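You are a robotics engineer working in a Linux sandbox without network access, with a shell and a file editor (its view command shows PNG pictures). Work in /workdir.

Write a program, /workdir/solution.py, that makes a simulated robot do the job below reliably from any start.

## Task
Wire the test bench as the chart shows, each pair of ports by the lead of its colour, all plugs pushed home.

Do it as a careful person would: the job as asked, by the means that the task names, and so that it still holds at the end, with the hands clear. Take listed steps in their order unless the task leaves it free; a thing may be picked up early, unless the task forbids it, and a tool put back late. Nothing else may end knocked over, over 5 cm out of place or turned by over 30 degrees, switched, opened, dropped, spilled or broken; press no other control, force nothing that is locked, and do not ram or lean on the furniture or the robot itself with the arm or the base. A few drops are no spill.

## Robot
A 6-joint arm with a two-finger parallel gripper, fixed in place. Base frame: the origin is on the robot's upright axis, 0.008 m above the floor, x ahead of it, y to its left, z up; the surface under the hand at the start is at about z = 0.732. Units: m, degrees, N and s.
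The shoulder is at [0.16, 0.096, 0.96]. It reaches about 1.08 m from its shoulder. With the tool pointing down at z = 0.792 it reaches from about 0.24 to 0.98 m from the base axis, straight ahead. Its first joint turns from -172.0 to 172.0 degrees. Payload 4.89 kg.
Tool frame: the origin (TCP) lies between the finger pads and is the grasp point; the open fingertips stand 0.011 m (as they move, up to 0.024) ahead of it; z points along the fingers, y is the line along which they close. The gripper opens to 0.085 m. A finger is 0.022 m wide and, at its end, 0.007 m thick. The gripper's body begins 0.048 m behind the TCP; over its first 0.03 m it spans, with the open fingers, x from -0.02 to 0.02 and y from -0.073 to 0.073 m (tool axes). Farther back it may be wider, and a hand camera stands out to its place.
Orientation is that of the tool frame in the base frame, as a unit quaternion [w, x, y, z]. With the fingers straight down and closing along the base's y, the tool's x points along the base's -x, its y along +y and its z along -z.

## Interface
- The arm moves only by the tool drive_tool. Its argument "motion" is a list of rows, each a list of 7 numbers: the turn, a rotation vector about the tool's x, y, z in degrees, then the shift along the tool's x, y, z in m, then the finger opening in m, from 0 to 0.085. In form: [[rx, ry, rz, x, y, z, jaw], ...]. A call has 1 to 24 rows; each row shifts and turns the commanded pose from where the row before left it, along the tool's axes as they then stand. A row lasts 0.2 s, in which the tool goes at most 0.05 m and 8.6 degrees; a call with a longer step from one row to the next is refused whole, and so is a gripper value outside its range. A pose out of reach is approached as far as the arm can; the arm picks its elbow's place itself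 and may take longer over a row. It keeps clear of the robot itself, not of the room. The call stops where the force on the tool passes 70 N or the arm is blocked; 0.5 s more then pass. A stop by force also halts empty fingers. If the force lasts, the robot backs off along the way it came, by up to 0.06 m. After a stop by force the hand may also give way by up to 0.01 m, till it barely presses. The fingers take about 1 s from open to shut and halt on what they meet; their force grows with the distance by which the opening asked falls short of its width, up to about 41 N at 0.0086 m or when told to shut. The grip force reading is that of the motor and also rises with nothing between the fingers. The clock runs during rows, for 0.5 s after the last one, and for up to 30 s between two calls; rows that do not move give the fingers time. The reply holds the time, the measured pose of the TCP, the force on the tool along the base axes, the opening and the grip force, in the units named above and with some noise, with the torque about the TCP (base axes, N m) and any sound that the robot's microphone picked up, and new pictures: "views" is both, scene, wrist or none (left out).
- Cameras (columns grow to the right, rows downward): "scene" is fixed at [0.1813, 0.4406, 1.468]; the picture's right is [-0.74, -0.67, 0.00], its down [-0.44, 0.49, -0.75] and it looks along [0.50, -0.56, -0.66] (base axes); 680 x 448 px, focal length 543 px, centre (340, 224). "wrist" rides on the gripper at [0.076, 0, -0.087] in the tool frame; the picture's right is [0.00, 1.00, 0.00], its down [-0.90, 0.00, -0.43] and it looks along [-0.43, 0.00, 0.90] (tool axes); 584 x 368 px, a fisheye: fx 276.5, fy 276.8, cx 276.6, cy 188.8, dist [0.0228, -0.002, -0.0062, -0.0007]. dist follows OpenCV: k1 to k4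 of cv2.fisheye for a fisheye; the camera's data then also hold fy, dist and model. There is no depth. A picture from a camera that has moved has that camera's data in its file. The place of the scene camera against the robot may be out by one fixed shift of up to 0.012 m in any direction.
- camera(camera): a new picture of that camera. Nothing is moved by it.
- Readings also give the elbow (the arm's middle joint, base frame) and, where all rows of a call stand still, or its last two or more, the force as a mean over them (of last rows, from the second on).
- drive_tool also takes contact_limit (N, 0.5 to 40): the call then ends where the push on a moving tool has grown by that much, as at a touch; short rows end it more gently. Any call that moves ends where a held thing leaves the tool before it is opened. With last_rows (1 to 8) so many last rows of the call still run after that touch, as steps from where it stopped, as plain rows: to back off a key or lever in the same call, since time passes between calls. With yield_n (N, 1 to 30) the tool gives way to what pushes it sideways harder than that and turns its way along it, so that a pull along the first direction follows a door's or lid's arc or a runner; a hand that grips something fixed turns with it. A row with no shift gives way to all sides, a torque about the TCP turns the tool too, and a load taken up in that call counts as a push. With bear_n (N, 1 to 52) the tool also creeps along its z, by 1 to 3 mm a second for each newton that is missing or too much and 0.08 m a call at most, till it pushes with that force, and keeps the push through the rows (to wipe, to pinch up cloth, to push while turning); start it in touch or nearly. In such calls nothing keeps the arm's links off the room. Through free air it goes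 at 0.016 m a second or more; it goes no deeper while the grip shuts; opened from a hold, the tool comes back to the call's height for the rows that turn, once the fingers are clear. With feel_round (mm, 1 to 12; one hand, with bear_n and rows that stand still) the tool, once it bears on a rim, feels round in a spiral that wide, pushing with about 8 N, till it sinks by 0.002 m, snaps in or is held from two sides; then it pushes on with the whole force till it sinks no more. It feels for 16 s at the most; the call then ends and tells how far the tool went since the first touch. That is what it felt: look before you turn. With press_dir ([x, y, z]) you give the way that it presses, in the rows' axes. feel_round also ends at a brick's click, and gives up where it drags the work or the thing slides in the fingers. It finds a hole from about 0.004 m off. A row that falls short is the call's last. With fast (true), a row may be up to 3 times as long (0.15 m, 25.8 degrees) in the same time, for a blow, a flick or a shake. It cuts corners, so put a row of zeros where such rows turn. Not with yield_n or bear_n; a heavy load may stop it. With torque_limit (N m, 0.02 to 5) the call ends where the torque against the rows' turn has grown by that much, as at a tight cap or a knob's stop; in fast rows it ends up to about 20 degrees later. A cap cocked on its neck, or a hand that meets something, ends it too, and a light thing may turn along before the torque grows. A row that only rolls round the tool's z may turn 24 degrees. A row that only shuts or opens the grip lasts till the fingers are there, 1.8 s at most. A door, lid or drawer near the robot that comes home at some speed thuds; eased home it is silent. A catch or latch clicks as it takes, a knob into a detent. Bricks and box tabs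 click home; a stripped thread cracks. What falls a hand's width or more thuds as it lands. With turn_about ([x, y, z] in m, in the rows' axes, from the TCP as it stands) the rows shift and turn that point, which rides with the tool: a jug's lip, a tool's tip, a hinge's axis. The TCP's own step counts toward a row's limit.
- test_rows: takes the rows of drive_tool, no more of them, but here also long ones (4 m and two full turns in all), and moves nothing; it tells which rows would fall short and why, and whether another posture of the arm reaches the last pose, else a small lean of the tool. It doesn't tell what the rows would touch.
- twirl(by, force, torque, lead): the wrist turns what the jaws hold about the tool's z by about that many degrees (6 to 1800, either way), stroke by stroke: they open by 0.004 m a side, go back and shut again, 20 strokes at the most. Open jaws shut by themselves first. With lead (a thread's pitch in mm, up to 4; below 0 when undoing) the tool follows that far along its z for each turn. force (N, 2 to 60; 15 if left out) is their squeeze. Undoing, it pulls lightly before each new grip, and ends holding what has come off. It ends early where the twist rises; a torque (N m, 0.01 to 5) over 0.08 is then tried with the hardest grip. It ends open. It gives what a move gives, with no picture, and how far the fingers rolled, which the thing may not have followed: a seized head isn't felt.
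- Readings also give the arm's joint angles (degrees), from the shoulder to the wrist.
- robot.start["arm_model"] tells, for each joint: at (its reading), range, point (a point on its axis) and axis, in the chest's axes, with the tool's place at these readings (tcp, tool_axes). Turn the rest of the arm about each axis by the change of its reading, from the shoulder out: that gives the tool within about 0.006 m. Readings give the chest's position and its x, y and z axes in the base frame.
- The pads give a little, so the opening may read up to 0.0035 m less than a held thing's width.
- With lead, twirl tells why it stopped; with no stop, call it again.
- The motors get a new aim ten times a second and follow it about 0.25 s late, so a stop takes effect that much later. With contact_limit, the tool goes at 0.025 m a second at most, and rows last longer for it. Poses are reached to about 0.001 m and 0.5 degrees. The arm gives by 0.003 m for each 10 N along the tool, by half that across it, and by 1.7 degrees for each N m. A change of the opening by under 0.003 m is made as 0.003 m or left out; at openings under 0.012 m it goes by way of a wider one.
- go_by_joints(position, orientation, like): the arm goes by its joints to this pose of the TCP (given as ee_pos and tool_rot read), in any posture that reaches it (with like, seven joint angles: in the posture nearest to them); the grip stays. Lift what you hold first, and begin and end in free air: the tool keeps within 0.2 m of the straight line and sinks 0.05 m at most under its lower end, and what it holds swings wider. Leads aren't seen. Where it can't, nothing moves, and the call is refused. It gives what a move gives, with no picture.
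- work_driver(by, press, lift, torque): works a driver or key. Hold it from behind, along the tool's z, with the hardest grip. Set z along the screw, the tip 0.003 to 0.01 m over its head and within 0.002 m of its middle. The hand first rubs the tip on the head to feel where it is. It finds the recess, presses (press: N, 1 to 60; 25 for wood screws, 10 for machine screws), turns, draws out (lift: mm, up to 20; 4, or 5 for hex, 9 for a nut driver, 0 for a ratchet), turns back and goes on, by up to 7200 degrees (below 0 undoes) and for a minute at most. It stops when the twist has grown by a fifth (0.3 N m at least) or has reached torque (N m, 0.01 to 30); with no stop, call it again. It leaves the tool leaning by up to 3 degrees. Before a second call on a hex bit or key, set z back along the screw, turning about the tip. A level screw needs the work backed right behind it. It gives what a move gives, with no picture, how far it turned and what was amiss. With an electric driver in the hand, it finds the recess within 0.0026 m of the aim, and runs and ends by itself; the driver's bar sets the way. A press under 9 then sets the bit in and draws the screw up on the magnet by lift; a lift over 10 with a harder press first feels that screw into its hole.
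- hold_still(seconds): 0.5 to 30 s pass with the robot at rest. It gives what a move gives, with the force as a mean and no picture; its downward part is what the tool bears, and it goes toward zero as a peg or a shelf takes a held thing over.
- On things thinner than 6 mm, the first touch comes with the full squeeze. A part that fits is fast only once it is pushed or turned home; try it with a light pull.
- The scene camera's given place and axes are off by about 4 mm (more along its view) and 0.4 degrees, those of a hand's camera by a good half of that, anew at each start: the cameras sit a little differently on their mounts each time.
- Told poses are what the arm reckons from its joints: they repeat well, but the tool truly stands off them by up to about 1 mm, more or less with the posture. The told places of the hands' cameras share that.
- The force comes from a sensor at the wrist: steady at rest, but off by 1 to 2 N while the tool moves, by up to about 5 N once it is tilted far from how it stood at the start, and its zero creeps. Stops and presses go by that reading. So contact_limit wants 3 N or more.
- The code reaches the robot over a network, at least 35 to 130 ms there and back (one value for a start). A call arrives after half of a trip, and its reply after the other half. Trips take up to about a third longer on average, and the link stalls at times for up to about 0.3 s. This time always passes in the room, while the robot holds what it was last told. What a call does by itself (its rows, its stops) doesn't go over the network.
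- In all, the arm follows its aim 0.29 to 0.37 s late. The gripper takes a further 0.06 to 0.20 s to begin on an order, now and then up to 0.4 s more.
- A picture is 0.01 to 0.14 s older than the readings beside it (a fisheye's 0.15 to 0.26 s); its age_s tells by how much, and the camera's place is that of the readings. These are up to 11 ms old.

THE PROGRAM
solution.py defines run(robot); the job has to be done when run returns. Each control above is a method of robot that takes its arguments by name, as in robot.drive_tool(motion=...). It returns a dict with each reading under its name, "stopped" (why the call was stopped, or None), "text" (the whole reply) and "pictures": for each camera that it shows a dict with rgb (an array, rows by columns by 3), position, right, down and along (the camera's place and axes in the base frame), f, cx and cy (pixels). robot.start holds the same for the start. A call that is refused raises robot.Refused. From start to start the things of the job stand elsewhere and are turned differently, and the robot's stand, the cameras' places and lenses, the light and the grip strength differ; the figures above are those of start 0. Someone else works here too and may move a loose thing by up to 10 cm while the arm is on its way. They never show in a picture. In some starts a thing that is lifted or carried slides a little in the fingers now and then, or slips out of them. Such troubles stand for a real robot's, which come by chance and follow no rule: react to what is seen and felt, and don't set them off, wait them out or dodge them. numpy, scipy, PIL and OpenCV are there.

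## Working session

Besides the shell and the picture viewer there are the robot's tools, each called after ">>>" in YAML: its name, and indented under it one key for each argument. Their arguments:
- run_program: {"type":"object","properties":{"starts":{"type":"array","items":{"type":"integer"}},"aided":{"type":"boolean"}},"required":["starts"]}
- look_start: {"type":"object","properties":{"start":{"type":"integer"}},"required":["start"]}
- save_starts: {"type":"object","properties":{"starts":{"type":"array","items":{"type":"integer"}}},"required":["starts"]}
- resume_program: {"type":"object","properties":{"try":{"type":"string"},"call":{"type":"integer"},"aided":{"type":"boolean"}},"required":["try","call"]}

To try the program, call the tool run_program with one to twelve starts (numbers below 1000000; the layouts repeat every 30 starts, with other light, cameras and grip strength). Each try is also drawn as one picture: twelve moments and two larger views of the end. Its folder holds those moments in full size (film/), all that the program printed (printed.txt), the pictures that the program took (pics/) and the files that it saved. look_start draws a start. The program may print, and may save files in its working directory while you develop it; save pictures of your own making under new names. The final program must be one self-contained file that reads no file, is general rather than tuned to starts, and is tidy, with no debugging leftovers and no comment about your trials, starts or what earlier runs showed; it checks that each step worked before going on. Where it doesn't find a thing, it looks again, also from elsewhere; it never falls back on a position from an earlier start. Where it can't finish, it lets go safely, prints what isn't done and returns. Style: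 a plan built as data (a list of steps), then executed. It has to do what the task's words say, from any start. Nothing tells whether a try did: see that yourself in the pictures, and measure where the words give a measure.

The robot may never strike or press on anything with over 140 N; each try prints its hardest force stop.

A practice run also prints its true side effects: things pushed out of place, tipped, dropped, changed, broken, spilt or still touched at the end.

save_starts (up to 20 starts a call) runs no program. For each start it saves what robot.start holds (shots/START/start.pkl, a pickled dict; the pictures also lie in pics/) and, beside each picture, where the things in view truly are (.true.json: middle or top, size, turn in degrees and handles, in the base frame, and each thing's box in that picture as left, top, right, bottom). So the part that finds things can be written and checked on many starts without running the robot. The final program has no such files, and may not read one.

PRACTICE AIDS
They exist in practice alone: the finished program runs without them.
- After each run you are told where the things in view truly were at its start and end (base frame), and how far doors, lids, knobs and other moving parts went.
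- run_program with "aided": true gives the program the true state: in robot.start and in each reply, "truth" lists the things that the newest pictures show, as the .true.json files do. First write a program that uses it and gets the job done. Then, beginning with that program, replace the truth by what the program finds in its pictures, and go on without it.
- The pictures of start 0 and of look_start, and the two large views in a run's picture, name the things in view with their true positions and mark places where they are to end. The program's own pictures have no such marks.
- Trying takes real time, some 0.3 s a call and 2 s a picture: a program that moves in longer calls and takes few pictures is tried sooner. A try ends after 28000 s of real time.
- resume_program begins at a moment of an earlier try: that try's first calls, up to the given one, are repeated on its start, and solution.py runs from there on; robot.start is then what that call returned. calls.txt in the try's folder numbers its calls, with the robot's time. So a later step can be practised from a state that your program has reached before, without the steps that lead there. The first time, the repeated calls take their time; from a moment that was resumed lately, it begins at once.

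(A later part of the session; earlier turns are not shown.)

```bash
cd /workdir; cat src/p4_leads.py
```

```text
# ---------------------------------------------------------------- seeing the leads

COLOURS = [colour for colour, _, _ in CHART]
# Hue, its spread, and the saturation at the lead's outline.
HUES = {"red": (0, 20, 0.34), "yellow": (49, 16, 0.41), "green": (132, 30, 0.21), "blue": (220, 20, 0.35)}
SEEN_HIGHER = {"black": -0.0012, "white": 0.001}  # by their shadow and their shading
CELL, PACE = 0.002, 0.008  # the grain of space, and of a traced cord
Plug = namedtuple("Plug", "colour kind pose on_edge score")


def local_mean(image, mask, sigma):
    return blurred(image * mask, sigma) / (blurred(mask, sigma) + 1e-4)


def whiteness(rgb, light, plain):
    """The white lead is a little brighter and warmer than the table, and has sharp edges."""
    warmth = np.log((rgb[..., :2].mean(-1) + 8) / (rgb[..., 2] + 8))
    warmer = local_mean(warmth, plain, 1.0) - local_mean(warmth, plain, 14)
    warmer = np.clip(warmer, -0.02, 0.03) * (rgb.max(-1) < 240)
    ridge, brighter = (light - local_mean(light, plain, sigma) for sigma in (4, 18))
    white = plain * ramp(0.5 * ridge + 0.6 * brighter + 1.2 * warmer, 0.025, 0.11)
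    edges = (blurred(ridge * plain, 0.8) > 0.06) & (white > 0.9)
    return white * ndimage.binary_dilation(ndimage.binary_dilation(edges, iterations=20, mask=white > 0.5))


def bright_streaks(light, plain):
    """Even where it is as dull as the table, the white cord stands out from the shadow on both its sides."""
    ridge = local_mean(light, plain, 0.7) - local_mean(light, plain, 3)
    grain = max(1.5 * np.median(abs(ridge[plain])), 0.007)
    return ramp(ridge / grain, 1.5, 4.0) * ndimage.binary_erosion(plain, iterations=3)


class LeadView:
    """A wrist view of the table that tells for each pixel how much it looks like each lead."""

    def __init__(self, view, jaw=0.0):
        self.view = view
        rays = view.rays()
        table_x = view.pose.p[0] + rays[..., 0] * view.pose.p[2] / np.maximum(-rays[..., 2], 0.05)
        self.valid = clear_of_hand(view.pixels(), jaw) & (table_x < -0.001) & (rays[..., 2] < -0.35)
        rgb = blurred(view.rgb, 0.6)
        samples = rgb[self.valid][::7]
        table = np.median(samples[samples.sum(1) >= np.median(samples.sum(1))], 0)
        hue, saturation, value = cv2.split(cv2.cvtColor(rgb / table, cv2.COLOR_RGB2HSV))
        grey = self.valid & (saturation < 0.2)

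        def shade(image):
            """How the bare table darkens toward the devices."""
            strips = np.minimum(-table_x / 0.003, 12).astype(int) + 1
            strips = np.where(grey & (abs(rays[..., 1]) < 0.6), strips, 0)[:, ::3]
            present = np.unique(strips)[1:]
            return np.interp(-table_x / 0.003, present - 0.5, ndimage.median(image[:, ::3], strips, present))

        value = value / np.clip(shade(value), 0.4, 1.0)
        self.maps = {colour: ramp(saturation / edge, 0.4, 1.6) * (abs(wrapped(hue - middle)) < spread) * (value > 0.2)
                     for colour, (middle, spread, edge) in HUES.items()}
        self.maps["black"] = ramp(value, 0.64, 0.38) * ramp(saturation, 0.40, 0.26)
        plain = ndimage.binary_erosion(grey & (value > 0.55), np.ones((3, 3)))
        light = 0.37 * np.log((rgb + 8) / (290 - rgb)).mean(-1)
        streaks = bright_streaks(light - shade(light), plain)
        self.maps["white"] = np.maximum(whiteness(rgb, light - shade(light), plain), 0.5 * streaks)
        self.maps = {colour: likeness.astype(np.float16) for colour, likeness in self.maps.items()}
        self.taken = np.max(list(self.maps.values()), 0)
        self.streaked = ndimage.binary_dilation(streaks > 0.65)

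    def lookup(self, points):
        """The indices of those points that the view shows well, and their pixels."""
        near = np.flatnonzero(abs(points[:, 1] - self.view.pose.p[1]) < 0.24)
        height, width = self.valid.shape
        column, row = np.clip(np.rint(self.view.project(points[near])), 0, [width - 1, height - 1]).astype(int).T
        valid = self.valid[row, column]
        return near[valid], (row[valid], column[valid])


def carve(lead_views, cells):
    """Those of the cells of space that the views agree are taken, with their likeness to each lead."""
    seen, faint, empty = np.zeros((3, len(cells)), np.int8)
    for lead_view in lead_views:
        index, pixels = lead_view.lookup(cells)
        bare = lead_view.taken[pixels] < 0.4
        seen[index] += 1
        faint[index] += bare
        empty[index] += bare & ~lead_view.streaked[pixels]
        cells, seen, faint, empty = (a[empty < 2] for a in (cells, seen, faint, empty))
    keep = (seen >= 2) & (empty <= (seen >= 5))
    cells, seen, faint = cells[keep], seen[keep], faint[keep]
    likeness = np.zeros((len(cells), len(COLOURS)))
    for lead_view in lead_views:
        index, pixels = lead_view.lookup(cells)
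        likeness[index] += np.column_stack([lead_view.maps[colour][pixels] for colour in COLOURS])
    likeness /= seen[:, None]
    keep = (likeness.max(1) > 0.42) & (likeness.max(1) > 0.6 * likeness.sum(1))
    keep &= (faint <= (seen >= 5)) | (likeness.argmax(1) == COLOURS.index("white")) & (seen >= 3)
    return cells[keep], likeness[keep]


def carve_table(lead_views):
    """The cells over the table that the leads take, with the colour of each and its likeness to that."""
    xs, zs = np.arange(-CELL, TABLE_FRONT, -CELL), np.arange(CELL, 0.052, CELL)
    strips = np.array_split(np.arange(MAT_EDGE - 0.03, TABLE_LEFT + 0.03, CELL), 45)
    cells, likeness = map(np.vstack, zip(*(carve(lead_views, grid(xs, ys, zs).reshape(-1, 3)) for ys in strips)))
    colours = np.array(COLOURS)[likeness.argmax(1)]
    # Beyond the bare table, only these colours stand out from the surroundings.
    keep = np.isin(colours, ["red", "yellow", "blue"]) | (cells[:, 1] > MAT_EDGE) & (cells[:, 1] < TABLE_LEFT - 0.015)
    return cells[keep], colours[keep], likeness[keep].max(1, initial=0)


def follow(cells, start, length):
    """Poses along the cord that runs back from the start pose, each with its x toward the start."""
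    points = list(start.outer([[0.0, 0.0, 0.0], [-PACE, 0.0, 0.0]]))
    while len(points) < length / PACE:
        way, offsets = unit(points[-1] - points[-2]), cells - points[-1]
        ahead = offsets @ way
        aside = np.linalg.norm((offsets - np.outer(ahead, way)) * [1.0, 1.0, 0.6], axis=1)
        groups = (offsets[(abs(ahead - reach) < 0.004) & (aside < 0.004 + 0.3 * reach)]
                  for reach in (0.009, 0.016, 0.024, 0.032))
        found = next((group for group in groups if len(group) > 1), None)
        if found is None:
            break
        points.append(points[-1] + PACE * unit(found.mean(0)))
    return [Pose(point, turned(heading_of(before - after)))
            for before, point, after in zip(points, points[1:], points[2:])]


def trace_cord(plug, cells, length):
    return follow(cells, plug.pose @ Pose(-SHAPES[plug.kind].length * AHEAD), length)


def longest_cord(cells):
    """The longest stretch of cord through the cells of one lead, wherever it begins."""
    best = []
    for seed in cells[np.unique(cells[:, :2] // 0.02, axis=0, return_index=True)[1]]:
        around = cells[np.linalg.norm(cells - seed, axis=1) < PACE]
        along = np.linalg.svd(around[:, :2] - around[:, :2].mean(0))[2][0]
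        outward = follow(cells, Pose(around.mean(0), turned(heading_of(along))), 0.5)
        if outward:
            best = max(best, follow(cells, outward[-1] @ Pose(R=turned(180)), 0.5), key=len)
    return best


def ring(x, radius):
    angles = np.linspace(0, 2 * np.pi, 16, endpoint=False)
    return np.column_stack([np.full(16, x), radius * np.cos(angles), radius * np.sin(angles)])


def cross_section(kind, on_edge):
    """Width and height of a plug as it lies."""
    shape = SHAPES[kind]
    return (shape.height, shape.width) if on_edge else (shape.width, shape.height)


def plug_parts(kind, on_edge=False):
    """The corners of a plug's convex parts: body, strain relief, pin, and where the cord may run."""
    shape, (width, height) = SHAPES[kind], cross_section(kind, on_edge)
    if shape.round:
        body = np.vstack([ring(0, width / 2), ring(-shape.length, width / 2)])
    else:
        top = height / 2 - 0.0007
        body = grid([0, -shape.length], [-width / 2, width / 2], [-top, top]).reshape(-1, 3)
    relief = np.vstack([ring(-shape.length, 0.0032), ring(-shape.length - 0.01, 0.0024)])
    pin = np.vstack([ring(x, shape.pin_width / 2 + 0.001) for x in (0, shape.pin + 0.001)])
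    cord = np.vstack([ring(-shape.length - 0.009, 0.004), ring(-shape.length - 0.02, 0.008)])
    return body, relief, pin, cord


def outline_distances(view, pose, parts, pixels):
    """For each convex part, how many pixels each of the pixels lies outside its outline."""
    origin, *ends = view.project(pose.outer(np.vstack([np.zeros(3), 0.001 * np.eye(3)]) - 0.012 * AHEAD))
    edges = np.array([np.arctan2(*(end - origin)[::-1]) for end in ends])
    angles = np.r_[edges[0] + np.arange(12) * np.pi / 6, edges[1:] + np.pi / 2, edges[1:] - np.pi / 2]
    normals = np.column_stack([np.cos(angles), np.sin(angles)])
    along = normals @ pixels.T
    return [(along - (normals @ view.project(pose.outer(part)).T).max(1)[:, None]).max(0) for part in parts]


def outside_plug(plug, points):
    """How far points lie outside the plug, its pin and its strain relief."""
    shape, (width, height) = SHAPES[plug.kind], cross_section(plug.kind, plug.on_edge)
    x, y, z = plug.pose.inner(points).T
    half = np.where(x > 0.002, shape.pin_width / 2, np.where(x > -shape.length - 0.003, width / 2, 0.0035))
    return np.max([x - shape.pin, -x - shape.length - 0.01, abs(y) - half, abs(z) - height / 2], 0)


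class Outline:
    """Compares a plug's outline with what the nearest views show within a margin of it."""

    def __init__(self, lead_views, plug, margin=0.003):
        parts, self.windows, self.thinning = plug_parts(plug.kind, plug.on_edge), [], 0.0
        self.solid = parts[:2]
        if plug.colour == "white" and not in_port(plug):  # its rim and shaded lower part don't stand out from the table
            parts[0][:, 2], self.thinning = np.maximum(parts[0][:, 2], 0.001), 0.7
        for lead_view in sorted(lead_views, key=lambda v: np.linalg.norm(v.view.pose.p - plug.pose.p)):
            view = lead_view.view
            corners = view.project(plug.pose.outer(np.vstack(self.solid)))
            reach = margin * view.focal[0] / np.linalg.norm(view.pose.p - plug.pose.p)
            low = np.maximum(corners.min(0) - reach, 0).astype(int)
            high = np.maximum(corners.max(0) + reach + 2, 0).astype(int)
            pixels = np.argwhere(lead_view.valid[low[1]:high[1], low[0]:high[0]].T) + low
            body, relief, pin, cord = outline_distances(view, plug.pose, parts, pixels)
            area = cv2.contourArea(cv2.convexHull(corners[:len(parts[0])].astype(np.float32)))
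            shown, needed = (relief < 0, 15) if in_port(plug) else (body < 0, 0.6 * area + 20)
            if shown.sum() < needed:
                continue
            keep = (np.minimum(body, relief) < reach) & (cord > 0)
            if plug.colour not in HUES:  # the metal may look black or white
                keep &= (pin > 0) | (body < -1)
            at = tuple(pixels[keep].T[::-1])
            own = lead_view.maps[plug.colour][at]
            self.windows.append((view, pixels[keep], own, ramp(lead_view.taken[at] - own, 0.6, 0.2)))
            if len(self.windows) == 4:
                break

    def _compare(self, pose):
        """For each pixel: how much the plug would fill it, its colour does, and no other lead does."""
        distances = [np.minimum(*outline_distances(view, pose, self.solid, pixels))
                     for view, pixels, _, _ in self.windows]
        own, bare = (np.concatenate([window[i] for window in self.windows]) for i in (2, 3))
        return ramp(np.concatenate(distances) + self.thinning, 1.1, -1.1), own, bare

    def misfit(self, pose):
        model, own, bare = self._compare(pose)
        return (model - own) * bare

    def score(self, pose):
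        """Up to 1 for a perfect fit."""
        if not self.windows:
            return 0.0
        model, own, bare = self._compare(pose)
        misfit = ramp(abs(model - own), 0.15, 0.85) * bare + 0.3 * model * (1 - bare)
        return float(1 - misfit.sum() / (model.sum() + 1))


def in_port(plug):
    return plug.pose.p[0] > -SHAPES[plug.kind].pin - 0.001 and abs(plug.pose.p[2] - PORT_HEIGHT) < 0.004


def middle_of(plug):
    return plug.pose.outer(-SHAPES[plug.kind].length / 2 * AHEAD)


def pitch_of(pose):
    return -float(np.degrees(np.arcsin(pose.R[2, 0])))


def fit_plug(lead_views, guess):
    """The plug near the guess whose outline fits the views best."""
    half, resting = SHAPES[guess.kind].length / 2 * AHEAD, cross_section(guess.kind, guess.on_edge)[1] / 2

    def pose_of(x):
        return Pose(x[:3] / 1000, turned(x[3], x[4])) @ Pose(half)

    def residuals(x):
        raised = x[2] - 1000 * resting
        return np.r_[outline.misfit(pose_of(x)), 0.8 * raised / np.hypot(1, raised / 3), 0.35 * x[4]]

    x = np.r_[1000 * guess.pose.outer(-half), heading_of(guess.pose.R[:, 0]), pitch_of(guess.pose)]
    for margin, rounds in ((0.004, 5), (0.003, 3)):
        outline = Outline(lead_views, guess._replace(pose=pose_of(x)), margin)
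        if not outline.windows:
            return guess._replace(score=0.0)
        for _ in range(rounds):
            now = residuals(x)
            slopes = np.array([(residuals(x + nudge) - now) / 0.05 for nudge in 0.05 * np.eye(5)])
            x -= np.clip(np.linalg.solve(slopes @ slopes.T + 0.05 * np.eye(5), slopes @ now), -4, 4)
    return guess._replace(pose=pose_of(x), score=outline.score(pose_of(x)))


def plug_in_port(lead_views, colour, port):
    """The plug that fits the views best of those that stick in the port, wholly or in part; None if it is empty."""
    def sticking(gap, skew):
        plug = Plug(colour, kind, Pose(port_place(port) - gap * AHEAD, turned(skew)), False, 0.0)
        return plug._replace(score=Outline(lead_views, plug).score(plug.pose) - 0.004 * abs(skew))

    kind = PORTS[port].kind
    plugs = [sticking(gap, 0) for gap in np.arange(0.0, SHAPES[kind].pin, 0.0015)]
    plugs += [sticking(0.0015, skew) for skew in (-15, -10, -5, 5, 10, 15)]
    return max((plug for plug in plugs if plug.score > 0.3), key=lambda plug: plug.score, default=None)


def plug_guesses(cells, likeness, count):
    """Middle and heading of the places where the cells of one lead look most like a plug."""
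    if len(cells) < 20:
        return []
    corner = cells[:, :2].min(0) - 0.03
    index = np.rint((cells[:, :2] - corner) / CELL).astype(int)
    plan = np.zeros(index.max(0) + 16, np.float32)
    np.maximum.at(plan, tuple(index.T), ramp(likeness, 0.3, 0.7))
    headings, scores = np.arange(0, 360, 10), []
    for heading in headings:
        x, y, _ = np.moveaxis(grid(span(0.03, CELL), span(0.03, CELL), 0.0) @ turned(heading), -1, 0)
        body, cord = (abs(x) < 0.011) & (abs(y) < 0.005), (abs(x + 0.02) < 0.006) & (abs(y) < 0.0015)
        bare = (abs(x + 0.02) < 0.004) & (abs(abs(y) - 0.007) < 0.002)
        bare |= (abs(x) < 0.011) & (abs(abs(y) - 0.012) < 0.002)
        beyond = (abs(x - 0.023) < 0.006) & (abs(y) < 0.003)
        kernel = body / body.sum() + 0.4 * cord / cord.sum() - 0.7 * bare / bare.sum() - 0.3 * beyond / beyond.sum()
        scores.append(cv2.filter2D(plan, -1, kernel))
    best, turn = np.max(scores, 0), np.argmax(scores, 0)
    guesses = []
    while len(guesses) < count and best.max() > 0.72:
        i, j = np.unravel_index(best.argmax(), best.shape)
        middle = corner + CELL * np.array([i, j])
        heights = cells[np.linalg.norm(cells[:, :2] - middle, axis=1) < 0.014, 2]
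        guesses.append((np.array([*middle, np.percentile(heights, 30)]), headings[turn[i, j]]))
        cv2.ellipse(best, (int(j), int(i)), (4, 10), -float(headings[turn[i, j]]), 0, 360, 0, -1)
    return guesses


def find_plugs(lead_views, cells, likeness, colour, kinds):
    """At most one plug for each of the kinds, among the cells of one lead."""
    def fitted(kind, centre, on_edge):
        plug = fit_plug(lead_views, Plug(colour, kind, centre @ Pose(SHAPES[kind].length / 2 * AHEAD), on_edge, 0.0))
        cordless = len(trace_cord(plug, cells, 0.08)) < 6
        return plug._replace(score=plug.score - 0.15 * cordless)

    fits = []
    for middle, heading in plug_guesses(cells, likeness, len(kinds) + 2):
        for turn, on_edge in ((0, False), (180, False), (0, True)):
            tries = [fitted(kind, Pose(middle, turned(heading + turn)), on_edge)
                     for kind in set(kinds) if not (on_edge and SHAPES[kind].round)]
            fits += tries
            if any(plug.score > 0.88 for plug in tries):
                break
    plugs, wanted, used = [], list(kinds), []
    for plug in sorted(fits, key=lambda plug: -plug.score):
        apart = all(outside_plug(other, middle_of(plug)) > 0.002 for other in used)
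        if apart and plug.score > (0.62 if colour == "white" else 0.72):
            used.append(plug)
            if plug.kind in wanted:
                wanted.remove(plug.kind)
                plugs.append(plug)
    return plugs
```

```bash
cd /workdir; cat src/p3_bench.py src/p5_grips.py
```

```text
# ---------------------------------------------------------------- finding the bench

def colour_patches(points, hsv, hue, spread, saturation):
    """Middle and cell count of each patch of one colour in a picture laid out over points."""
    mask = (abs(wrapped(hsv[..., 0] - hue)) < spread) & (hsv[..., 1] > saturation) & (hsv[..., 2] > 40)
    labels, count = ndimage.label(ndimage.binary_dilation(mask, iterations=2))
    patches = [points[mask & (labels == i + 1)] for i in range(count)]
    return [(patch.mean(0), len(patch)) for patch in patches if len(patch) > 12]


def spot_bench(view, table_z):
    """A rough bench frame from the orange boot box and the purple phone, or None."""
    points = grid(np.arange(-0.2, 1.2, 0.004), span(1.1, 0.004), table_z + 0.04)
    hsv = cv2.cvtColor(view.placed(Pose(), Pose()).sample(points), cv2.COLOR_RGB2HSV)
    phones = colour_patches(points, hsv, 275, 22, 0.33)
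    pairs = [(min(box_size, 300) * phone_size, box, phone)
             for box, box_size in colour_patches(points, hsv, 24, 11, 0.55) if box_size > 100
             for phone, phone_size in phones if abs(np.linalg.norm(box - phone) - 0.262) < 0.06]
    if not pairs:
        return None
    _, box, phone = max(pairs, key=lambda pair: pair[0])
    middle = Pose((box + phone) / 2, turned(heading_of(box - phone) - 90))
    return middle @ Pose([-0.035, 0.245, -0.04])


def paint_fronts(points):
    """The colours that the fronts of the devices have at these points of the plane x = 0."""
    y, z = points[..., 1], points[..., 2]
    image = np.full(points.shape, 175, np.float32)
    for front in FRONTS.values():
        image[(y > front.right) & (y < front.left) & (z > front.bottom)] = front.colour
    for port in PORTS.values():
        shape, across, up = SHAPES[port.kind], abs(y - port.y), abs(z - PORT_HEIGHT)
        if port.collar:
            image[np.hypot(across, up) < 0.0095] = FRONTS["supply"].colour
            image[np.hypot(across, up) < 0.0083] = port.collar
        if shape.round:
            outside = np.hypot(across, up) - shape.pin_width / 2
        else:
            outside = np.maximum(across - shape.pin_width / 2, up - shape.pin_width * 0.18)
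        image[outside < 0.0013] = METAL
        image[outside < 0.0004] = (34, 34, 33)
    return image


def align_fronts(views, frame):
    """The frame near the given one in which the fronts look most like they should, and how much."""
    parts = [grid(-0.012, np.arange(-0.55, 0.15, 0.008), 0.0)]
    for right, left, bottom, top, _ in FRONTS.values():
        ys, zs = np.arange(right + 0.004, left, 0.008), np.arange(bottom + 0.004, min(top, 0.06), 0.008)
        parts.append(grid(0.0, ys, zs).reshape(-1, 3))
    points = np.vstack(parts)
    tints = np.array([[0.3, 0.3, 0.3], [1.0, -1.0, 0.0], [0.5, 0.5, -1.0]], np.float32).T

    def pattern(colours):
        colours = colours @ tints
        return unit((colours - colours.mean(-2, keepdims=True)).reshape(*colours.shape[:-2], -1))

    model = pattern(paint_fronts(points))
    for step, count in ((0.014, 5), (0.006, 2), (0.003, 2), (0.0015, 2)):
        images = [blurred(view.rgb, 0.5 + 200 * step) for view in views]
        shifts = grid(span(count * step, step), span(count * step, step), span(2 * step, step)).reshape(-1, 3)
        results = []
        for turn in span(count * step, step) * 150:
            swung = frame @ Pose(-0.2 * LEFT, turned(turn)) @ Pose(0.2 * LEFT)
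            scores = np.mean([pattern(view.placed(swung, Pose()).sample(points + shifts[:, None], image)) @ model
                              for view, image in zip(views, images)], 0)
            results.append((swung @ Pose(shifts[scores.argmax()]), scores.max()))
        frame, likeness = max(results, key=lambda result: result[1])
    return frame, likeness


def port_place(name):
    return np.array([0.0, PORTS[name].y, PORT_HEIGHT])


def match_port(view, place, reach):
    """The pixel at which the view shows the port expected within reach of place, or None."""
    cell, sight = 0.0002, place - view.pose.p
    patch, area = (place + grid(0.0, span(0.011 + extra, cell), span(0.006 + extra, cell)) for extra in (0, reach))
    if not clear_of_hand(view.project(patch[::10, ::10])).all() or unit(sight)[0] < 0.45:
        return None
    blur = 0.7 * np.linalg.norm(sight) / view.focal[0] / cell
    model = blurred(paint_fronts(patch), blur)
    score = cv2.matchTemplate(view.sample(area), model, cv2.TM_CCOEFF_NORMED)
    i, j = np.unravel_index(score.argmax(), score.shape)
    if score[i, j] < 0.7 or not (0 < i < len(score) - 1 and 0 < j < len(score) - 1):
        return None
    shift = [index - (len(score) - 1) / 2 + (c - a) / (2 * (2 * b - a - c) + 1e-9)
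             for index, (a, b, c) in ((i, score[i - 1:i + 2, j]), (j, score[i, j - 1:j + 2]))]
    return view.project(place + cell * np.array([0.0, *shift]))


def fit_bench(views, frame, mount, reach):
    """Fits the bench frame and the camera's mount to the ports seen in the views.

    Returns them with the names of the ports, one for each sighting that agrees with the fit."""
    sightings, names = [], []
    for view in views:
        pixels = {name: match_port(view.placed(frame, mount), port_place(name), reach) for name in PORTS}
        seen = [name for name in PORTS if pixels[name] is not None]
        if seen:
            sightings.append((view, [port_place(name) for name in seen], [pixels[name] for name in seen]))
            names += seen
    if not sightings:
        return frame, mount, []

    def poses(x):
        return frame @ Pose(x[:3] / 1000, turned(x[3])), Pose(x[4:7] / 1000, turned(*x[7:]))

    def errors(x):
        return np.vstack([view.placed(*poses(x)).project(places) - pixels for view, places, pixels in sightings])

    def residuals(x):
        return np.r_[errors(x).ravel() / 0.4, x[4:7] / 4.0, x[7:] / 0.4]

    x = least_squares(residuals, np.zeros(10), loss="soft_l1").x
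    return (*poses(x), [name for name, error in zip(names, errors(x)) if np.linalg.norm(error) < 1.5])


# ---------------------------------------------------------------- planning grips and ways

FINGERTIP, FINGER_HALF, FINGER_END = 0.0242, 0.011, 0.007
CORD, CORD_LENGTH = 0.004, 0.42
FOLDED = 0.215  # from the middle of a lead that is folded in two to the shoulders of its plugs
CARRY_HEIGHT = 0.056
ROOMY = 2.0  # the highest cost of a grip that is still worth trying
Grip = namedtuple("Grip", "tool jaw width cost")
# Poses along a cord from one of its ends, how far each is from the lead's middle, and whether that end belongs left.
Course = namedtuple("Course", "poses offsets from_left")
# A grip on a cord, the cord's pose there with x toward the end that belongs left, and how far from the middle it is.
Hold = namedtuple("Hold", "grip cord offset")


def device_points():
    """Points on the devices, which the hand has to keep clear of."""
    parts = [ring(-KNOB_LENGTH, KNOB_RADIUS) + [0.0, y, KNOB_HEIGHT] for y in KNOBS_Y]
    for front in FRONTS.values():
        ys = np.arange(front.right, front.left + 0.003, 0.005)
        parts.append(grid(0.0, ys, np.arange(front.top, front.bottom, -0.007)))
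        parts.append(grid(np.arange(0.02, 0.15, 0.02), ys, front.top))
    return np.vstack([part.reshape(-1, 3) for part in parts])


DEVICES = device_points()


def into_hand(tool, jaw, points):
    """How deep points lie in the hand, the gap between its fingers included; negative outside."""
    x, y, z = tool.inner(points).T
    above_tips = FINGERTIP - z
    side = jaw / 2 + np.interp(above_tips, [0.0, 0.010, 0.040, 0.043, 0.085], [FINGER_END, 0.0125, 0.015, 0.030, 0.060])
    front = np.interp(above_tips, [0.037, 0.050, 0.100, 0.102], [FINGER_HALF, 0.020, 0.020, 0.045])
    back = np.interp(above_tips, [0.037, 0.050, 0.088, 0.090], [FINGER_HALF, 0.020, 0.020, 0.110])
    return np.min([above_tips, side - abs(y), front + x, back - x], 0)


def clear_of_devices(tool, jaw=0.03, margin=0.003):
    return into_hand(tool, jaw, DEVICES[abs(DEVICES[:, 1] - tool.p[1]) < 0.16]).max() < -margin


def way_to(arm, start, goal):
    """Poses that lead from start to goal, turning the way that the wrist can, and around the devices."""
    def between(part):
        attitude = turned(part * swivel) @ start.R @ Rotation.from_rotvec(part * lean).as_matrix()
        return Pose(start.p + part * (goal.p - start.p), attitude)

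    unwinding = arm.posture(start).twist - arm.posture(goal).twist
    swivel = unwinding + wrapped(heading_of(goal.R[:, 1]) - heading_of(start.R[:, 1]) - unwinding)
    lean = Rotation.from_matrix((turned(swivel) @ start.R).T @ goal.R).as_rotvec()
    line = [between(part) for part in np.linspace(0.05, 0.95, 15)]
    back = next(back for back in np.arange(0.0, 0.5, 0.015)
                if all(clear_of_devices(pose.shifted(-back * AHEAD), margin=0.008) for pose in line))
    return [between(part).shifted(-back * AHEAD) for part in ((0.0, 0.5, 1.0) if back else (0.5,))] + [goal]


def tip_height(tool):
    return tool.outer(grid([-FINGER_HALF, FINGER_HALF], 0.0, FINGERTIP))[:, 2].min()


def tool_on(pose, tilt, behind, depth):
    """The tool with its fingers beside a thing that lies along the pose's x.

    The fingertips begin that far behind the pose's origin and reach that deep under it."""
    attitude = pose.R @ hand_down(0.0, tilt)
    lowest = pose.outer([-behind - 2 * FINGER_HALF * np.cos(np.radians(tilt)), 0.0, -depth])
    tool = Pose(lowest - attitude @ [FINGER_HALF, 0.0, FINGERTIP], attitude)
    return tool.shifted(max(0.0007 - tip_height(tool), 0.0) * UP)


def crowding(tool, jaw, cells, solids):
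    """How much is in the fingers' way; about 1 for a grazing touch. Cords give way to the fingers' backs."""
    under_tips = ramp(abs(tool.inner(cells)[:, 1]) - jaw / 2 - FINGER_END, 0.002, -0.001)
    soft = ramp(into_hand(tool, jaw, cells), -0.001, 0.003) * (0.15 + 0.85 * under_tips)
    return float(soft.sum() + 2 * ramp(into_hand(tool, jaw, solids), -0.001, 0.002).sum()) / 8


def plug_points(plugs):
    """Points that fill the bodies and pins of the plugs."""
    box = grid(span(0.04, CELL), span(0.008, CELL), span(0.008, CELL)).reshape(-1, 3)
    boxes = [(plug, plug.pose.outer(box)) for plug in plugs]
    return np.vstack([np.zeros((0, 3))] + [points[outside_plug(plug, points) < 0] for plug, points in boxes])


def other_plugs(plug, scene):
    return [other for other in scene.plugs + scene.seated
            if other.colour != plug.colour or np.linalg.norm(middle_of(other) - middle_of(plug)) > 0.008]


def cells_around(plug, scene):
    """The taken cells near a plug, without those of the plug and of the start of its cord."""
    near = np.linalg.norm(scene.cells[:, :2] - plug.pose.p[:2], axis=1) < 0.08
    cells, own = scene.cells[near], scene.colours[near] == plug.colour
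    x, y, z = plug.pose.inner(cells).T
    flattened = plug.pose.outer(np.column_stack([x, y, 0.3 * z]))
    its_cord = (x < 0) & (np.hypot(y, 0.5 * z) < 0.002 - 0.1 * x)
    return cells[~(own & (its_cord | (outside_plug(plug, flattened) < 0.004))) & (outside_plug(plug, cells) > 0.001)]


def covering(plug, cells):
    """How many cells lie over a plug, so that they would be lifted with it."""
    x, y, z = plug.pose.inner(cells).T
    return np.sum((z > 0.003) & (outside_plug(plug, plug.pose.outer(np.column_stack([x, y, 0 * z]))) < 0.001))


def rested(plug, scene):
    """The plug with its shoulder on the table, unless it is clearly propped up."""
    shape, resting = SHAPES[plug.kind], cross_section(plug.kind, plug.on_edge)[1] / 2
    place, pitch = plug.pose.p - SEEN_HIGHER.get(plug.colour, 0.0) * UP, pitch_of(plug.pose)
    alone = np.sum(outside_plug(plug, cells_around(plug, scene)) < 0.004) < 3
    if pitch < 1.5 and (alone or pitch > -2.0):
        pitch = 0.0
    slope = np.sin(np.radians(pitch))
    lowest = max(resting, resting - shape.length * slope, 0.002 + shape.pin * slope)
    if place[2] < lowest + (0.003 if alone else 0.0012):
        place[2] = lowest
    return plug._replace(pose=Pose(place, turned(heading_of(plug.pose.R[:, 0]), pitch)))


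def home_pose(tool, plug, port):
    """Where the tool is when the plug that it took at that pose is home in the port."""
    along = unit(np.cross(tool.R[:, 1], plug.pose.R[:, 2]))
    centred = tool.outer(tool.inner(plug.pose.p) * [1.0, 0.0, 1.0])
    held = Pose(centred, np.column_stack([along, tool.R[:, 1], np.cross(along, tool.R[:, 1])]))
    return Pose(port_place(port)) @ held.inverse() @ tool


def usable(arm, tool, jaw):
    return all(arm.reaches(pose) and clear_of_devices(pose, jaw) for pose in (tool, tool @ Pose(-0.06 * UP)))


def hindmost(arm, y):
    """The least x at which the hand gets down to the table."""
    return max(arm.nearest(Pose([TABLE_FRONT, y, z], hand_down())).p[0] for z in (0.025, 0.07))


def best_grip(arm, grips, limit, suits=lambda grip: True):
    """The cheapest usable grip under the limit, or None; places where a grip has failed cost extra."""
    def cost(grip):
        tips = grip.tool.outer(FINGERTIP * UP)
        return grip.cost + sum(0.6 * ROOMY for miss in arm.misses if np.linalg.norm(miss - tips) < 0.006)

    return next((grip for grip in sorted(grips, key=cost)
                 if cost(grip) < limit and usable(arm, grip.tool, grip.jaw) and suits(grip)), None)


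def plugging_grip(arm, scene, plug, port):
    """The best grip with which the plug can be put into the port, or None."""
    if plug.on_edge:
        return None
    shape, cells, solids = SHAPES[plug.kind], cells_around(plug, scene), plug_points(other_plugs(plug, scene))
    covered, grips = covering(plug, np.vstack([cells, solids])) / 12, []
    tilts = (26,) if port.startswith("SUPPLY") else (10, 18, 26)
    depths = (shape.height / 2 + 0.001, 0.0028)
    for tilt, behind, depth, gap in product(tilts, (0.0035, 0.007, 0.011), depths, (0.011, 0.006)):
        tool, jaw = tool_on(plug.pose, tilt, behind, depth), shape.width + gap
        overhang = max(behind + 0.0003 * tilt + 0.012 - shape.length, 0.0)
        awkward = 0.01 * (tilt - 10) + 20 * behind + 150 * overhang + 0.4 * (depth < 0.003) + 0.15 * (gap < 0.01)
        grips.append(Grip(tool, jaw, shape.width, awkward + covered + crowding(tool, jaw, cells, solids)))
    limit = 3 * ROOMY if in_port(plug) else ROOMY
    return best_grip(arm, grips, limit, lambda grip: arm.reaches(home_pose(grip.tool, plug, port)))


def courses(scene, colour):
    """How a loose lead runs from each of its plugs or, if none was made out, from one of its ends.

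    A USB-A plug is the right way up when it is the left one."""
    def course(poses, length, kind=None):
        bend = sum(wrapped(np.diff([heading_of(pose.R[:, 0]) for pose in poses])))
        from_left = kind == "USB-A" if kind and not SHAPES[kind].round else bend > 0
        return Course(poses, abs(PACE * np.arange(1, len(poses) + 1) - length / 2), from_left)

    cells = scene.cells[scene.colours == colour]
    traces = [(trace_cord(plug, cells, 0.85 * CORD_LENGTH), plug.kind) for plug in scene.plugs if plug.colour == colour]
    found = [course(poses, CORD_LENGTH, kind) for poses, kind in traces if len(poses) > 5]
    if not any(min(offsets) < 0.04 for _, offsets, _ in found):
        poses = longest_cord(cells)
        if PACE * len(poses) > 0.7 * CORD_LENGTH:
            return [course(poses, PACE * len(poses))]
    return found


def burden(scene, colour):
    """About how many other leads lie on a lead, going by the colour that shows where they cross."""
    def line(of):
        cords = [np.array([pose.p[:2] for pose in course.poses]) for course in courses(scene, of)]
        return np.vstack([np.zeros((0, 2))] + [np.linspace(cord[:-1], cord[1:], 8).reshape(-1, 2) for cord in cords])

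    own, total = line(colour), 0.0
    for other in set(COLOURS) - {colour}:
        crossings = np.insert(own[cKDTree(line(other)).query(own)[0] < 0.001], 2, 1.5 * CORD, axis=1)
        if len(crossings):
            near = sorted(scene.views, key=lambda v: np.linalg.norm(v.view.pose.p - crossings.mean(0)))[:6]
            theirs, its = (sum(v.view.sample(crossings[None], v.maps[shown] * v.valid).mean() for v in near)
                           for shown in (other, colour))
            total += ramp(theirs - its, -0.5, 0.5)
    return total


def middle_hold(arm, scene, colour):
    """The best hold near the middle of a loose lead, or None."""
    solids, choices = plug_points(scene.plugs + scene.seated), {}
    for course in courses(scene, colour):
        for pose, offset in zip(course.poses[5:], course.offsets[5:]):
            x, y, z = pose.inner(scene.cells).T
            beside = (scene.colours != colour) | (np.hypot(y, 0.3 * z) > 0.0055 + 25 * x * x)
            cells = scene.cells[beside & (np.hypot(x, y) < 0.07)]
            for gap, turn in product((0.02, 0.013, 0.008), (0, 180)):
                tool, jaw = tool_on(pose @ Pose(R=turned(turn)), 0, -FINGER_HALF, 0.007), CORD + gap
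                awkward = 40 * offset + 0.004 / gap + abs(arm.posture(tool).twist) / 1000
                grip = Grip(tool, jaw, CORD, awkward + crowding(tool, jaw, cells, solids))
                choices[grip] = Hold(grip, pose @ Pose(R=turned(0 if course.from_left else 180)), offset)
    return choices.get(best_grip(arm, choices, np.inf))
```

```bash
cd /workdir; sed -n 1,300p src/p6_job.py
```

```text
# ---------------------------------------------------------------- looking round

Scene = namedtuple("Scene", "views cells colours plugs seated")

# Where the hand looks at the ports from: x, y, z, heading, tilt.
PORT_LOOKS = [(-0.07, 0.08, 0.10, 0, 35), (-0.08, 0.0, 0.11, -35, 25), (-0.06, -0.06, 0.08, 0, 45),
              (-0.02, -0.15, 0.11, 0, 10), (-0.06, -0.16, 0.10, 35, 30), (-0.05, -0.26, 0.08, 0, 45),
              (-0.05, -0.33, 0.10, -35, 30), (-0.01, -0.41, 0.10, 0, 10), (-0.05, -0.47, 0.08, 0, 40),
              (-0.05, -0.47, 0.10, 35, 30)]
# Where it looks down from, at the table before the devices and at its other half: x, y.
FRONT_LOOKS = [(-0.15 if i % 2 else -0.06, y) for i, y in enumerate(np.linspace(-0.60, 0.22, 12))]
BACK_LOOKS = [(-0.37 if i % 2 else -0.27, y) for i, y in enumerate(np.linspace(-0.60, 0.22, 12))]
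# How those places are shifted, and their height; each look that has to be repeated is from the next of these.
VANTAGES = [(0.0, 0.0, 0.15), (-0.015, 0.02, 0.13), (0.015, -0.02, 0.165)]
TABLE_HEIGHT = 0.74


def look_from(arm, pose, **options):
    """The view from this pose, or from as near to it as the arm reaches."""
    return arm.look(*way_to(arm, arm.aim, arm.nearest(pose)), jaw=0.0, **options)


def overviews(arm):
    """Views of the room, one after the other: the scene camera's, then the hand's from high up."""
    high = arm.aim
    yield View(arm.robot.start["pictures"]["scene"])
    for heading in (0, 45, -45, 90, -90):
        arm.move(arm.aim.shifted((high.p[2] - arm.aim.p[2]) * UP))
        yield look_from(arm, Pose(R=turned(heading)) @ Pose([0.5, 0.0, high.p[2]], hand_down(0, 25)))
        yield View(arm.robot.camera(camera="scene")["pictures"]["scene"])


def measure_bench(arm):
    """Refines the arm's work frame from close by; False if the bench isn't there."""
    TAG[0] = 'far'  #D
    views = [look_from(arm, Pose([-0.17, y, 0.20], hand_down(0, 35)), contact_limit=12) for y in (-0.3, -0.05)]
    arm.frame, likeness = align_fronts(views, arm.frame)
    if likeness < 0.8:
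        return False
    TAG[0] = 'near'  #D
    views = [look_from(arm, Pose([x, y, z], hand_down(heading, tilt))) for x, y, z, heading, tilt in PORT_LOOKS]
    for reach in (0.009, 0.004):
        arm.frame, arm.mount, names = fit_bench(views, arm.frame, arm.mount, reach)
    note('bench', likeness, len(names))  #D
    return len(names) >= 20


def find_bench(arm):
    """Sets the arm's work frame to the bench frame."""
    for view in overviews(arm):
        arm.frame = spot_bench(view, TABLE_HEIGHT)
        if arm.frame and measure_bench(arm):
            return
        arm.frame, arm.mount = Pose(), Pose()
    raise GiveUp("the bench wasn't found")


def read_scene(views, wired):
    """What the views show of the leads, given the ports that have their plugs."""
    cells, colours, likeness = carve_table(views)
    seated = [Plug(WIRING[port], PORTS[port].kind, Pose(port_place(port)), False, 1.0) for port in wired]
    plugs = []
    for colour, *ports in CHART:
        own = colours == colour
        for plug in seated:
            own &= outside_plug(plug, cells) > 0.008 * (plug.colour == colour)
        kinds = [PORTS[port].kind for port in ports if port not in wired]
        plugs += find_plugs(views, cells[own], likeness[own], colour, kinds) if kinds else []
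    return Scene(views, cells, colours, plugs, seated)


def survey(arm, wired, rows, lane, vantage):
    """Looks over the table from these rows of places, or over its part around a lane."""
    views = []
    TAG[0] = 'survey'  #D
    for row in rows:
        places = [(x, y) for x, y in row if lane is None or abs(y - lane) < 0.21]
        if abs(places[0][1] - arm.pose.p[1]) > abs(places[-1][1] - arm.pose.p[1]):
            places.reverse()
        views += [LeadView(look_from(arm, Pose([x, y, 0.0], hand_down()).shifted(vantage))) for x, y in places]
    keep_scene(read_scene(views, wired), [], [(port,) for port in wired]); return KEPT[0]  #D
    return read_scene(views, wired)


def inspect(arm, scene, plug):
    """The scene and the plug as close views from both its sides show them; no plug if it is gone."""
    middle, views = middle_of(plug) * [1.0, 1.0, 0.0], []
    TAG[0] = 'side'  #D
    for side in (-1, 1):
        headings = [heading_of(plug.pose.R[:, 0]) + side * turn for turn in (70, 50, 30)]
        poses = [Pose(middle, turned(heading)) @ Pose([-0.025, 0.0, 0.085], hand_down(0, 12)) for heading in headings]
        poses = [pose.shifted(-back * AHEAD) for pose in poses for back in (0.0, 0.03, 0.06)]
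        pose = next((pose for pose in poses if arm.reaches(pose) and clear_of_devices(pose, 0.0, 0.01)), None)
        if pose:
            views.append(LeadView(look_from(arm, pose)))
    keep = np.ones(len(scene.cells), bool)
    for view in views:
        index, pixels = view.lookup(scene.cells)
        keep[index] &= (view.taken[pixels] > 0.2) | (scene.colours[index] == "white")
    scene = scene._replace(cells=scene.cells[keep], colours=scene.colours[keep])
    seen = fit_plug(views + scene.views, plug)
    note_plug('seen', arm, seen)  #D
    return scene, rested(seen, scene) if seen.score > max(0.55, plug.score - 0.2) else None


def still_there(view, grip, colour, plug):
    """Whether the view from above the grip shows the plug, or else the cord, where it was."""
    if plug and in_port(plug):
        return True
    if not (plug and Outline([view], plug).windows):
        under_tips = grip.tool.outer(grid(span(0.008, 0.001), span(0.004, 0.001), FINGERTIP - 0.003))
        return view.view.sample(under_tips, view.maps[colour]).max(1).mean() > 0.25
    now = fit_plug([view], plug)
    before, after = view.view.project(np.array([middle_of(plug), middle_of(now)]))
    note('hover', now.score, after - before)  #D
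    return now.score > plug.score - 0.25 and np.linalg.norm(after - before) < 4


# ---------------------------------------------------------------- handling leads and plugs

# Where the pin feels for the hole, aside of and above where it should be.
FEELING = [(0, 0), (0, 0.0016), (0, -0.0016), (0, 0.0032), (0, -0.0032), (0.0014, 0), (-0.0014, 0), (0, 0.0048)]
# In newtons: the push that takes a plug to its stop, the most that a grip may hold, the most that a plug may need.
FIRM, GRIPPED, HARDEST = 17, 28, 50


def holds(arm, width):
    return width - 0.0036 < arm.opening < width + 0.0016


def rise_empty(arm):
    """Lifts the open hand, then shuts it to make sure that no cord has stayed between the fingers."""
    for jaw in (0.03, 0.06, 0.085):
        arm.move(arm.aim.shifted(-max(0.13 - arm.aim.p[2], 0.03) * arm.aim.R[:, 2]), jaw=jaw, step=0.012)
        arm.move(jaw=0.0, rest=1)
        if arm.opening < 0.001:
            return
        note('CAUGHT', arm.opening * 1000); snap(arm, 'caught')  #D
        arm.move(jaw=jaw, rest=1)
    raise GiveUp("a cord is caught in the hand")


def let_go(arm, gap, back=0.0):
    """Opens the fingers by the gap and takes them off what they held, first backward and then up."""
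    arm.move(jaw=max(arm.opening + gap, 0.013), rest=1)
    behind = arm.aim.shifted(-back * AHEAD)
    arm.move(behind, behind.shifted(-0.022 * behind.R[:, 2]), step=0.005)
    rise_empty(arm)


def set_down(arm):
    arm.move(arm.aim.shifted((0.002 - tip_height(arm.pose)) * UP), step=0.003, contact_limit=3.5)
    let_go(arm, 0.016)


def take(arm, grip, colour, plug=None):
    """Closes the fingers at a grip on a lead's plug or cord; False, with the hand clear again, if that fails."""
    def above(height):
        return grip.tool.shifted(height / grip.tool.R[2, 2] * grip.tool.R[:, 2])

    TAG[0] = 'hover'  #D
    view = LeadView(arm.look(*way_to(arm, arm.aim, above(0.055)), jaw=grip.jaw), grip.jaw)
    if still_there(view, grip, colour, plug) and arm.move(above(0.008), step=0.005, contact_limit=5):
        arm.settle(above(0.005))
        feeling = 0.004 if grip.width == CORD and tip_height(grip.tool) < 0.003 else 0.0
        touched = not arm.move(arm.aim.shifted(grip.tool.p - arm.pose.p - feeling * UP), step=0.0012, contact_limit=4)
        note('down', arm.pose.p[2] < grip.tool.p[2] + 0.002, (arm.pose.p - grip.tool.p) * 1000, arm.force)  #D
        if arm.pose.p[2] < grip.tool.p[2] + 0.002:
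            arm.move(arm.aim.shifted(0.0005 * touched * UP), jaw=0.0, rest=1)
            note('width', arm.opening * 1000)  #D
            if holds(arm, grip.width):
                return True
    else: note('GONE', (arm.pose.p - grip.tool.p) * 1000)  #D
    snap(arm, 'nogrip')  #D
    arm.misses.append(grip.tool.outer(FINGERTIP * UP))
    arm.move(jaw=grip.jaw, rest=1)
    arm.move(above(0.055), step=0.01)
    rise_empty(arm)
    return False


def carry(arm, goal, width):
    """Lifts what is held over the other leads and lowers it to the goal; False if it snags or is lost."""
    up, over = (pose.shifted((CARRY_HEIGHT + FINGERTIP - pose.p[2]) * UP) for pose in (arm.aim, goal))
    return arm.move(up, *way_to(arm, up, over), goal, step=0.004, contact_limit=5) and holds(arm, width)


def move_lead(arm, scene, colour, x, y):
    """Lets a loose lead hang by its middle and lays it down folded, its plugs at x, y and toward the devices.

    Returns the hold that it was moved by, or None if it didn't get there."""
    def holding(place):
        return arm.nearest(Pose(place, turned(-facing) @ grip.tool.R))

    hold = middle_hold(arm, scene, colour)
    note('PARK', colour, hold and '%.2f %d to %d %d' % (hold[0].cost, hold[2] * 1000, x * 1000, y * 1000))  #D
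    if not (hold and take(arm, hold.grip, colour)):
        return None
    grip, cord, offset = hold
    length = FOLDED + offset
    x = max(x, TABLE_FRONT + 0.055 + length)
    ends = np.mean([course.poses[0].outer(0.03 * AHEAD) for course in courses(scene, colour)], 0)
    askew = wrapped(heading_of(cord.inner(ends)) + 90)
    facing = heading_of(cord.R[:, 0]) - 90 + np.clip(askew, -35, 35) * (abs(askew) < 100)
    high = 0.8 * ends + 0.2 * cord.p
    high[0], high[2] = min(high[0], -0.32 if scene.seated else -0.12), length + 0.08
    high, landing = arm.nearest(Pose(high, grip.tool.R)), holding([x - 0.005, y, length + 0.055])
    hanging = holding(landing.p + [-0.02, 0.0, 0.025])
    angles = np.radians([75, 60, 45, 30, 5])
    xs = np.maximum(landing.p[0] + 0.005 - length * np.cos(angles), hindmost(arm, y))
    arc = [holding([x, y, z]) for x, z in zip(xs, 0.03 + length * np.sin(angles))]
    arrived = (arm.move(arm.aim.shifted(0.015 * UP), step=0.003, rest=1)
               and arm.move(arm.aim.shifted(0.065 * UP), high, step=0.005, contact_limit=4.5)
               and arm.move(*way_to(arm, high, hanging), landing, step=0.01, rest=3)
               and arm.move(*arc, step=0.008) and holds(arm, CORD))
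    if not arrived: note('SNAG', arm.reply['stopped'], arm.opening * 1000); snap(arm, 'snag')  #D
    if holds(arm, CORD):
        set_down(arm)
    else:
        let_go(arm, 0.016)
    return hold if arrived else None


def draw_out(arm, scene, plug):
    """Draws the held plug back from under the devices and the plugs in them; False if it snags."""
    tip, middle = plug.pose.outer(SHAPES[plug.kind].pin * AHEAD), middle_of(plug)
    beneath = any(abs(other.pose.p[1] - point[1]) < 0.018 for other in scene.seated for point in (tip, middle))
    way = max(tip[0], middle[0]) + (0.04 if beneath else 0.014)
    return way < 0 or arm.move(arm.aim.shifted([-way, 0.0, 0.002]), step=0.003, contact_limit=5)


def push(arm, idle, farthest, force, until=lambda: False):
    """Pushes ahead in small steps up to that force, giving way to what the port does sideways."""
    for _ in range(45):
        load = arm.force - idle
        if until() or -load[0] > force or arm.pose.p[0] > farthest:
            return
        if not arm.move(arm.aim.shifted([0.001, *np.clip(0.0001 * load[1:], -0.0004, 0.0004)])):
            return
        note('  push', (arm.pose.p - [farthest - 0.004, 0, 0]) * 1000, arm.force - idle, arm.sounds)  #D


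def ease_off(arm, more=0.0):
    arm.move(arm.aim.shifted((min(arm.pose.p[0] - arm.aim.p[0], 0.0) - more) * AHEAD))


def insert(arm, home, pin):
    """Feels for the port with the held plug and pushes as far as the grip can; False if the pin doesn't enter."""
    def depth():
        return arm.pose.p[0] - home.p[0] + pin

    def snapped():
        return "snap" in arm.sounds

    width, farthest = arm.opening, home.p[0] + 0.004
    for aside, higher in FEELING:
        arm.settle(home.shifted([-pin - 0.004, aside, higher]))
        idle, arm.sounds = arm.force, ""
        arm.move(arm.aim.shifted((pin + 0.003) * AHEAD), step=0.0008, contact_limit=4)
        touch = depth()
        note('poke', higher * 1000., depth() * 1000, (arm.pose.p - home.p)[1:] * 1000, arm.force - idle, arm.sounds)  #D
        push(arm, idle, farthest, 12, snapped)
        entered = depth() > 0.003
        if snapped() or entered or depth() > touch + 0.0008:
            push(arm, idle, farthest, GRIPPED, snapped)
            if snapped():
                push(arm, idle, farthest, np.clip((idle - arm.force)[0] + 6, FIRM, 24))
            ease_off(arm)
            return snapped() or entered
        snap(arm, 'miss')  #D
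        ease_off(arm, 0.004)
        if not holds(arm, width):
            break
    return False


def shove(arm, port):
    """Slides the fingers behind the plug in a port and pushes on its back; False if it doesn't get home."""
    corner = arm.pose.outer([-FINGER_HALF, 0.0, FINGERTIP])
    home = arm.pose.shifted(port_place(port) - [SHAPES[PORTS[port].kind].length, 0.0, 0.001] - corner)
    arm.move(jaw=max(arm.opening + 0.005, 0.013), rest=1)
    arm.settle(home.shifted(-0.009 * AHEAD))
    arm.move(jaw=0.0065, rest=1)
    idle, arm.sounds = arm.force, ""
    note('SHOVE', port, arm.opening * 1000, idle)  #D
    push(arm, idle, home.p[0] + 0.004, HARDEST, lambda: "snap" in arm.sounds)
    at_stop = arm.pose.p[0] > home.p[0] - 0.001 and (idle - arm.force)[0] > GRIPPED
    push(arm, idle, home.p[0] + 0.004, GRIPPED)
    note('shoved', at_stop, arm.sounds, (arm.pose.p - home.p) * 1000, arm.opening * 1000); snap(arm, 'shove')  #D
    ease_off(arm)
    return at_stop or "snap" in arm.sounds


def knobs_at(port):
    return KNOB_LENGTH if port.startswith("SUPPLY") else 0.0


def before_port(home, port):
```

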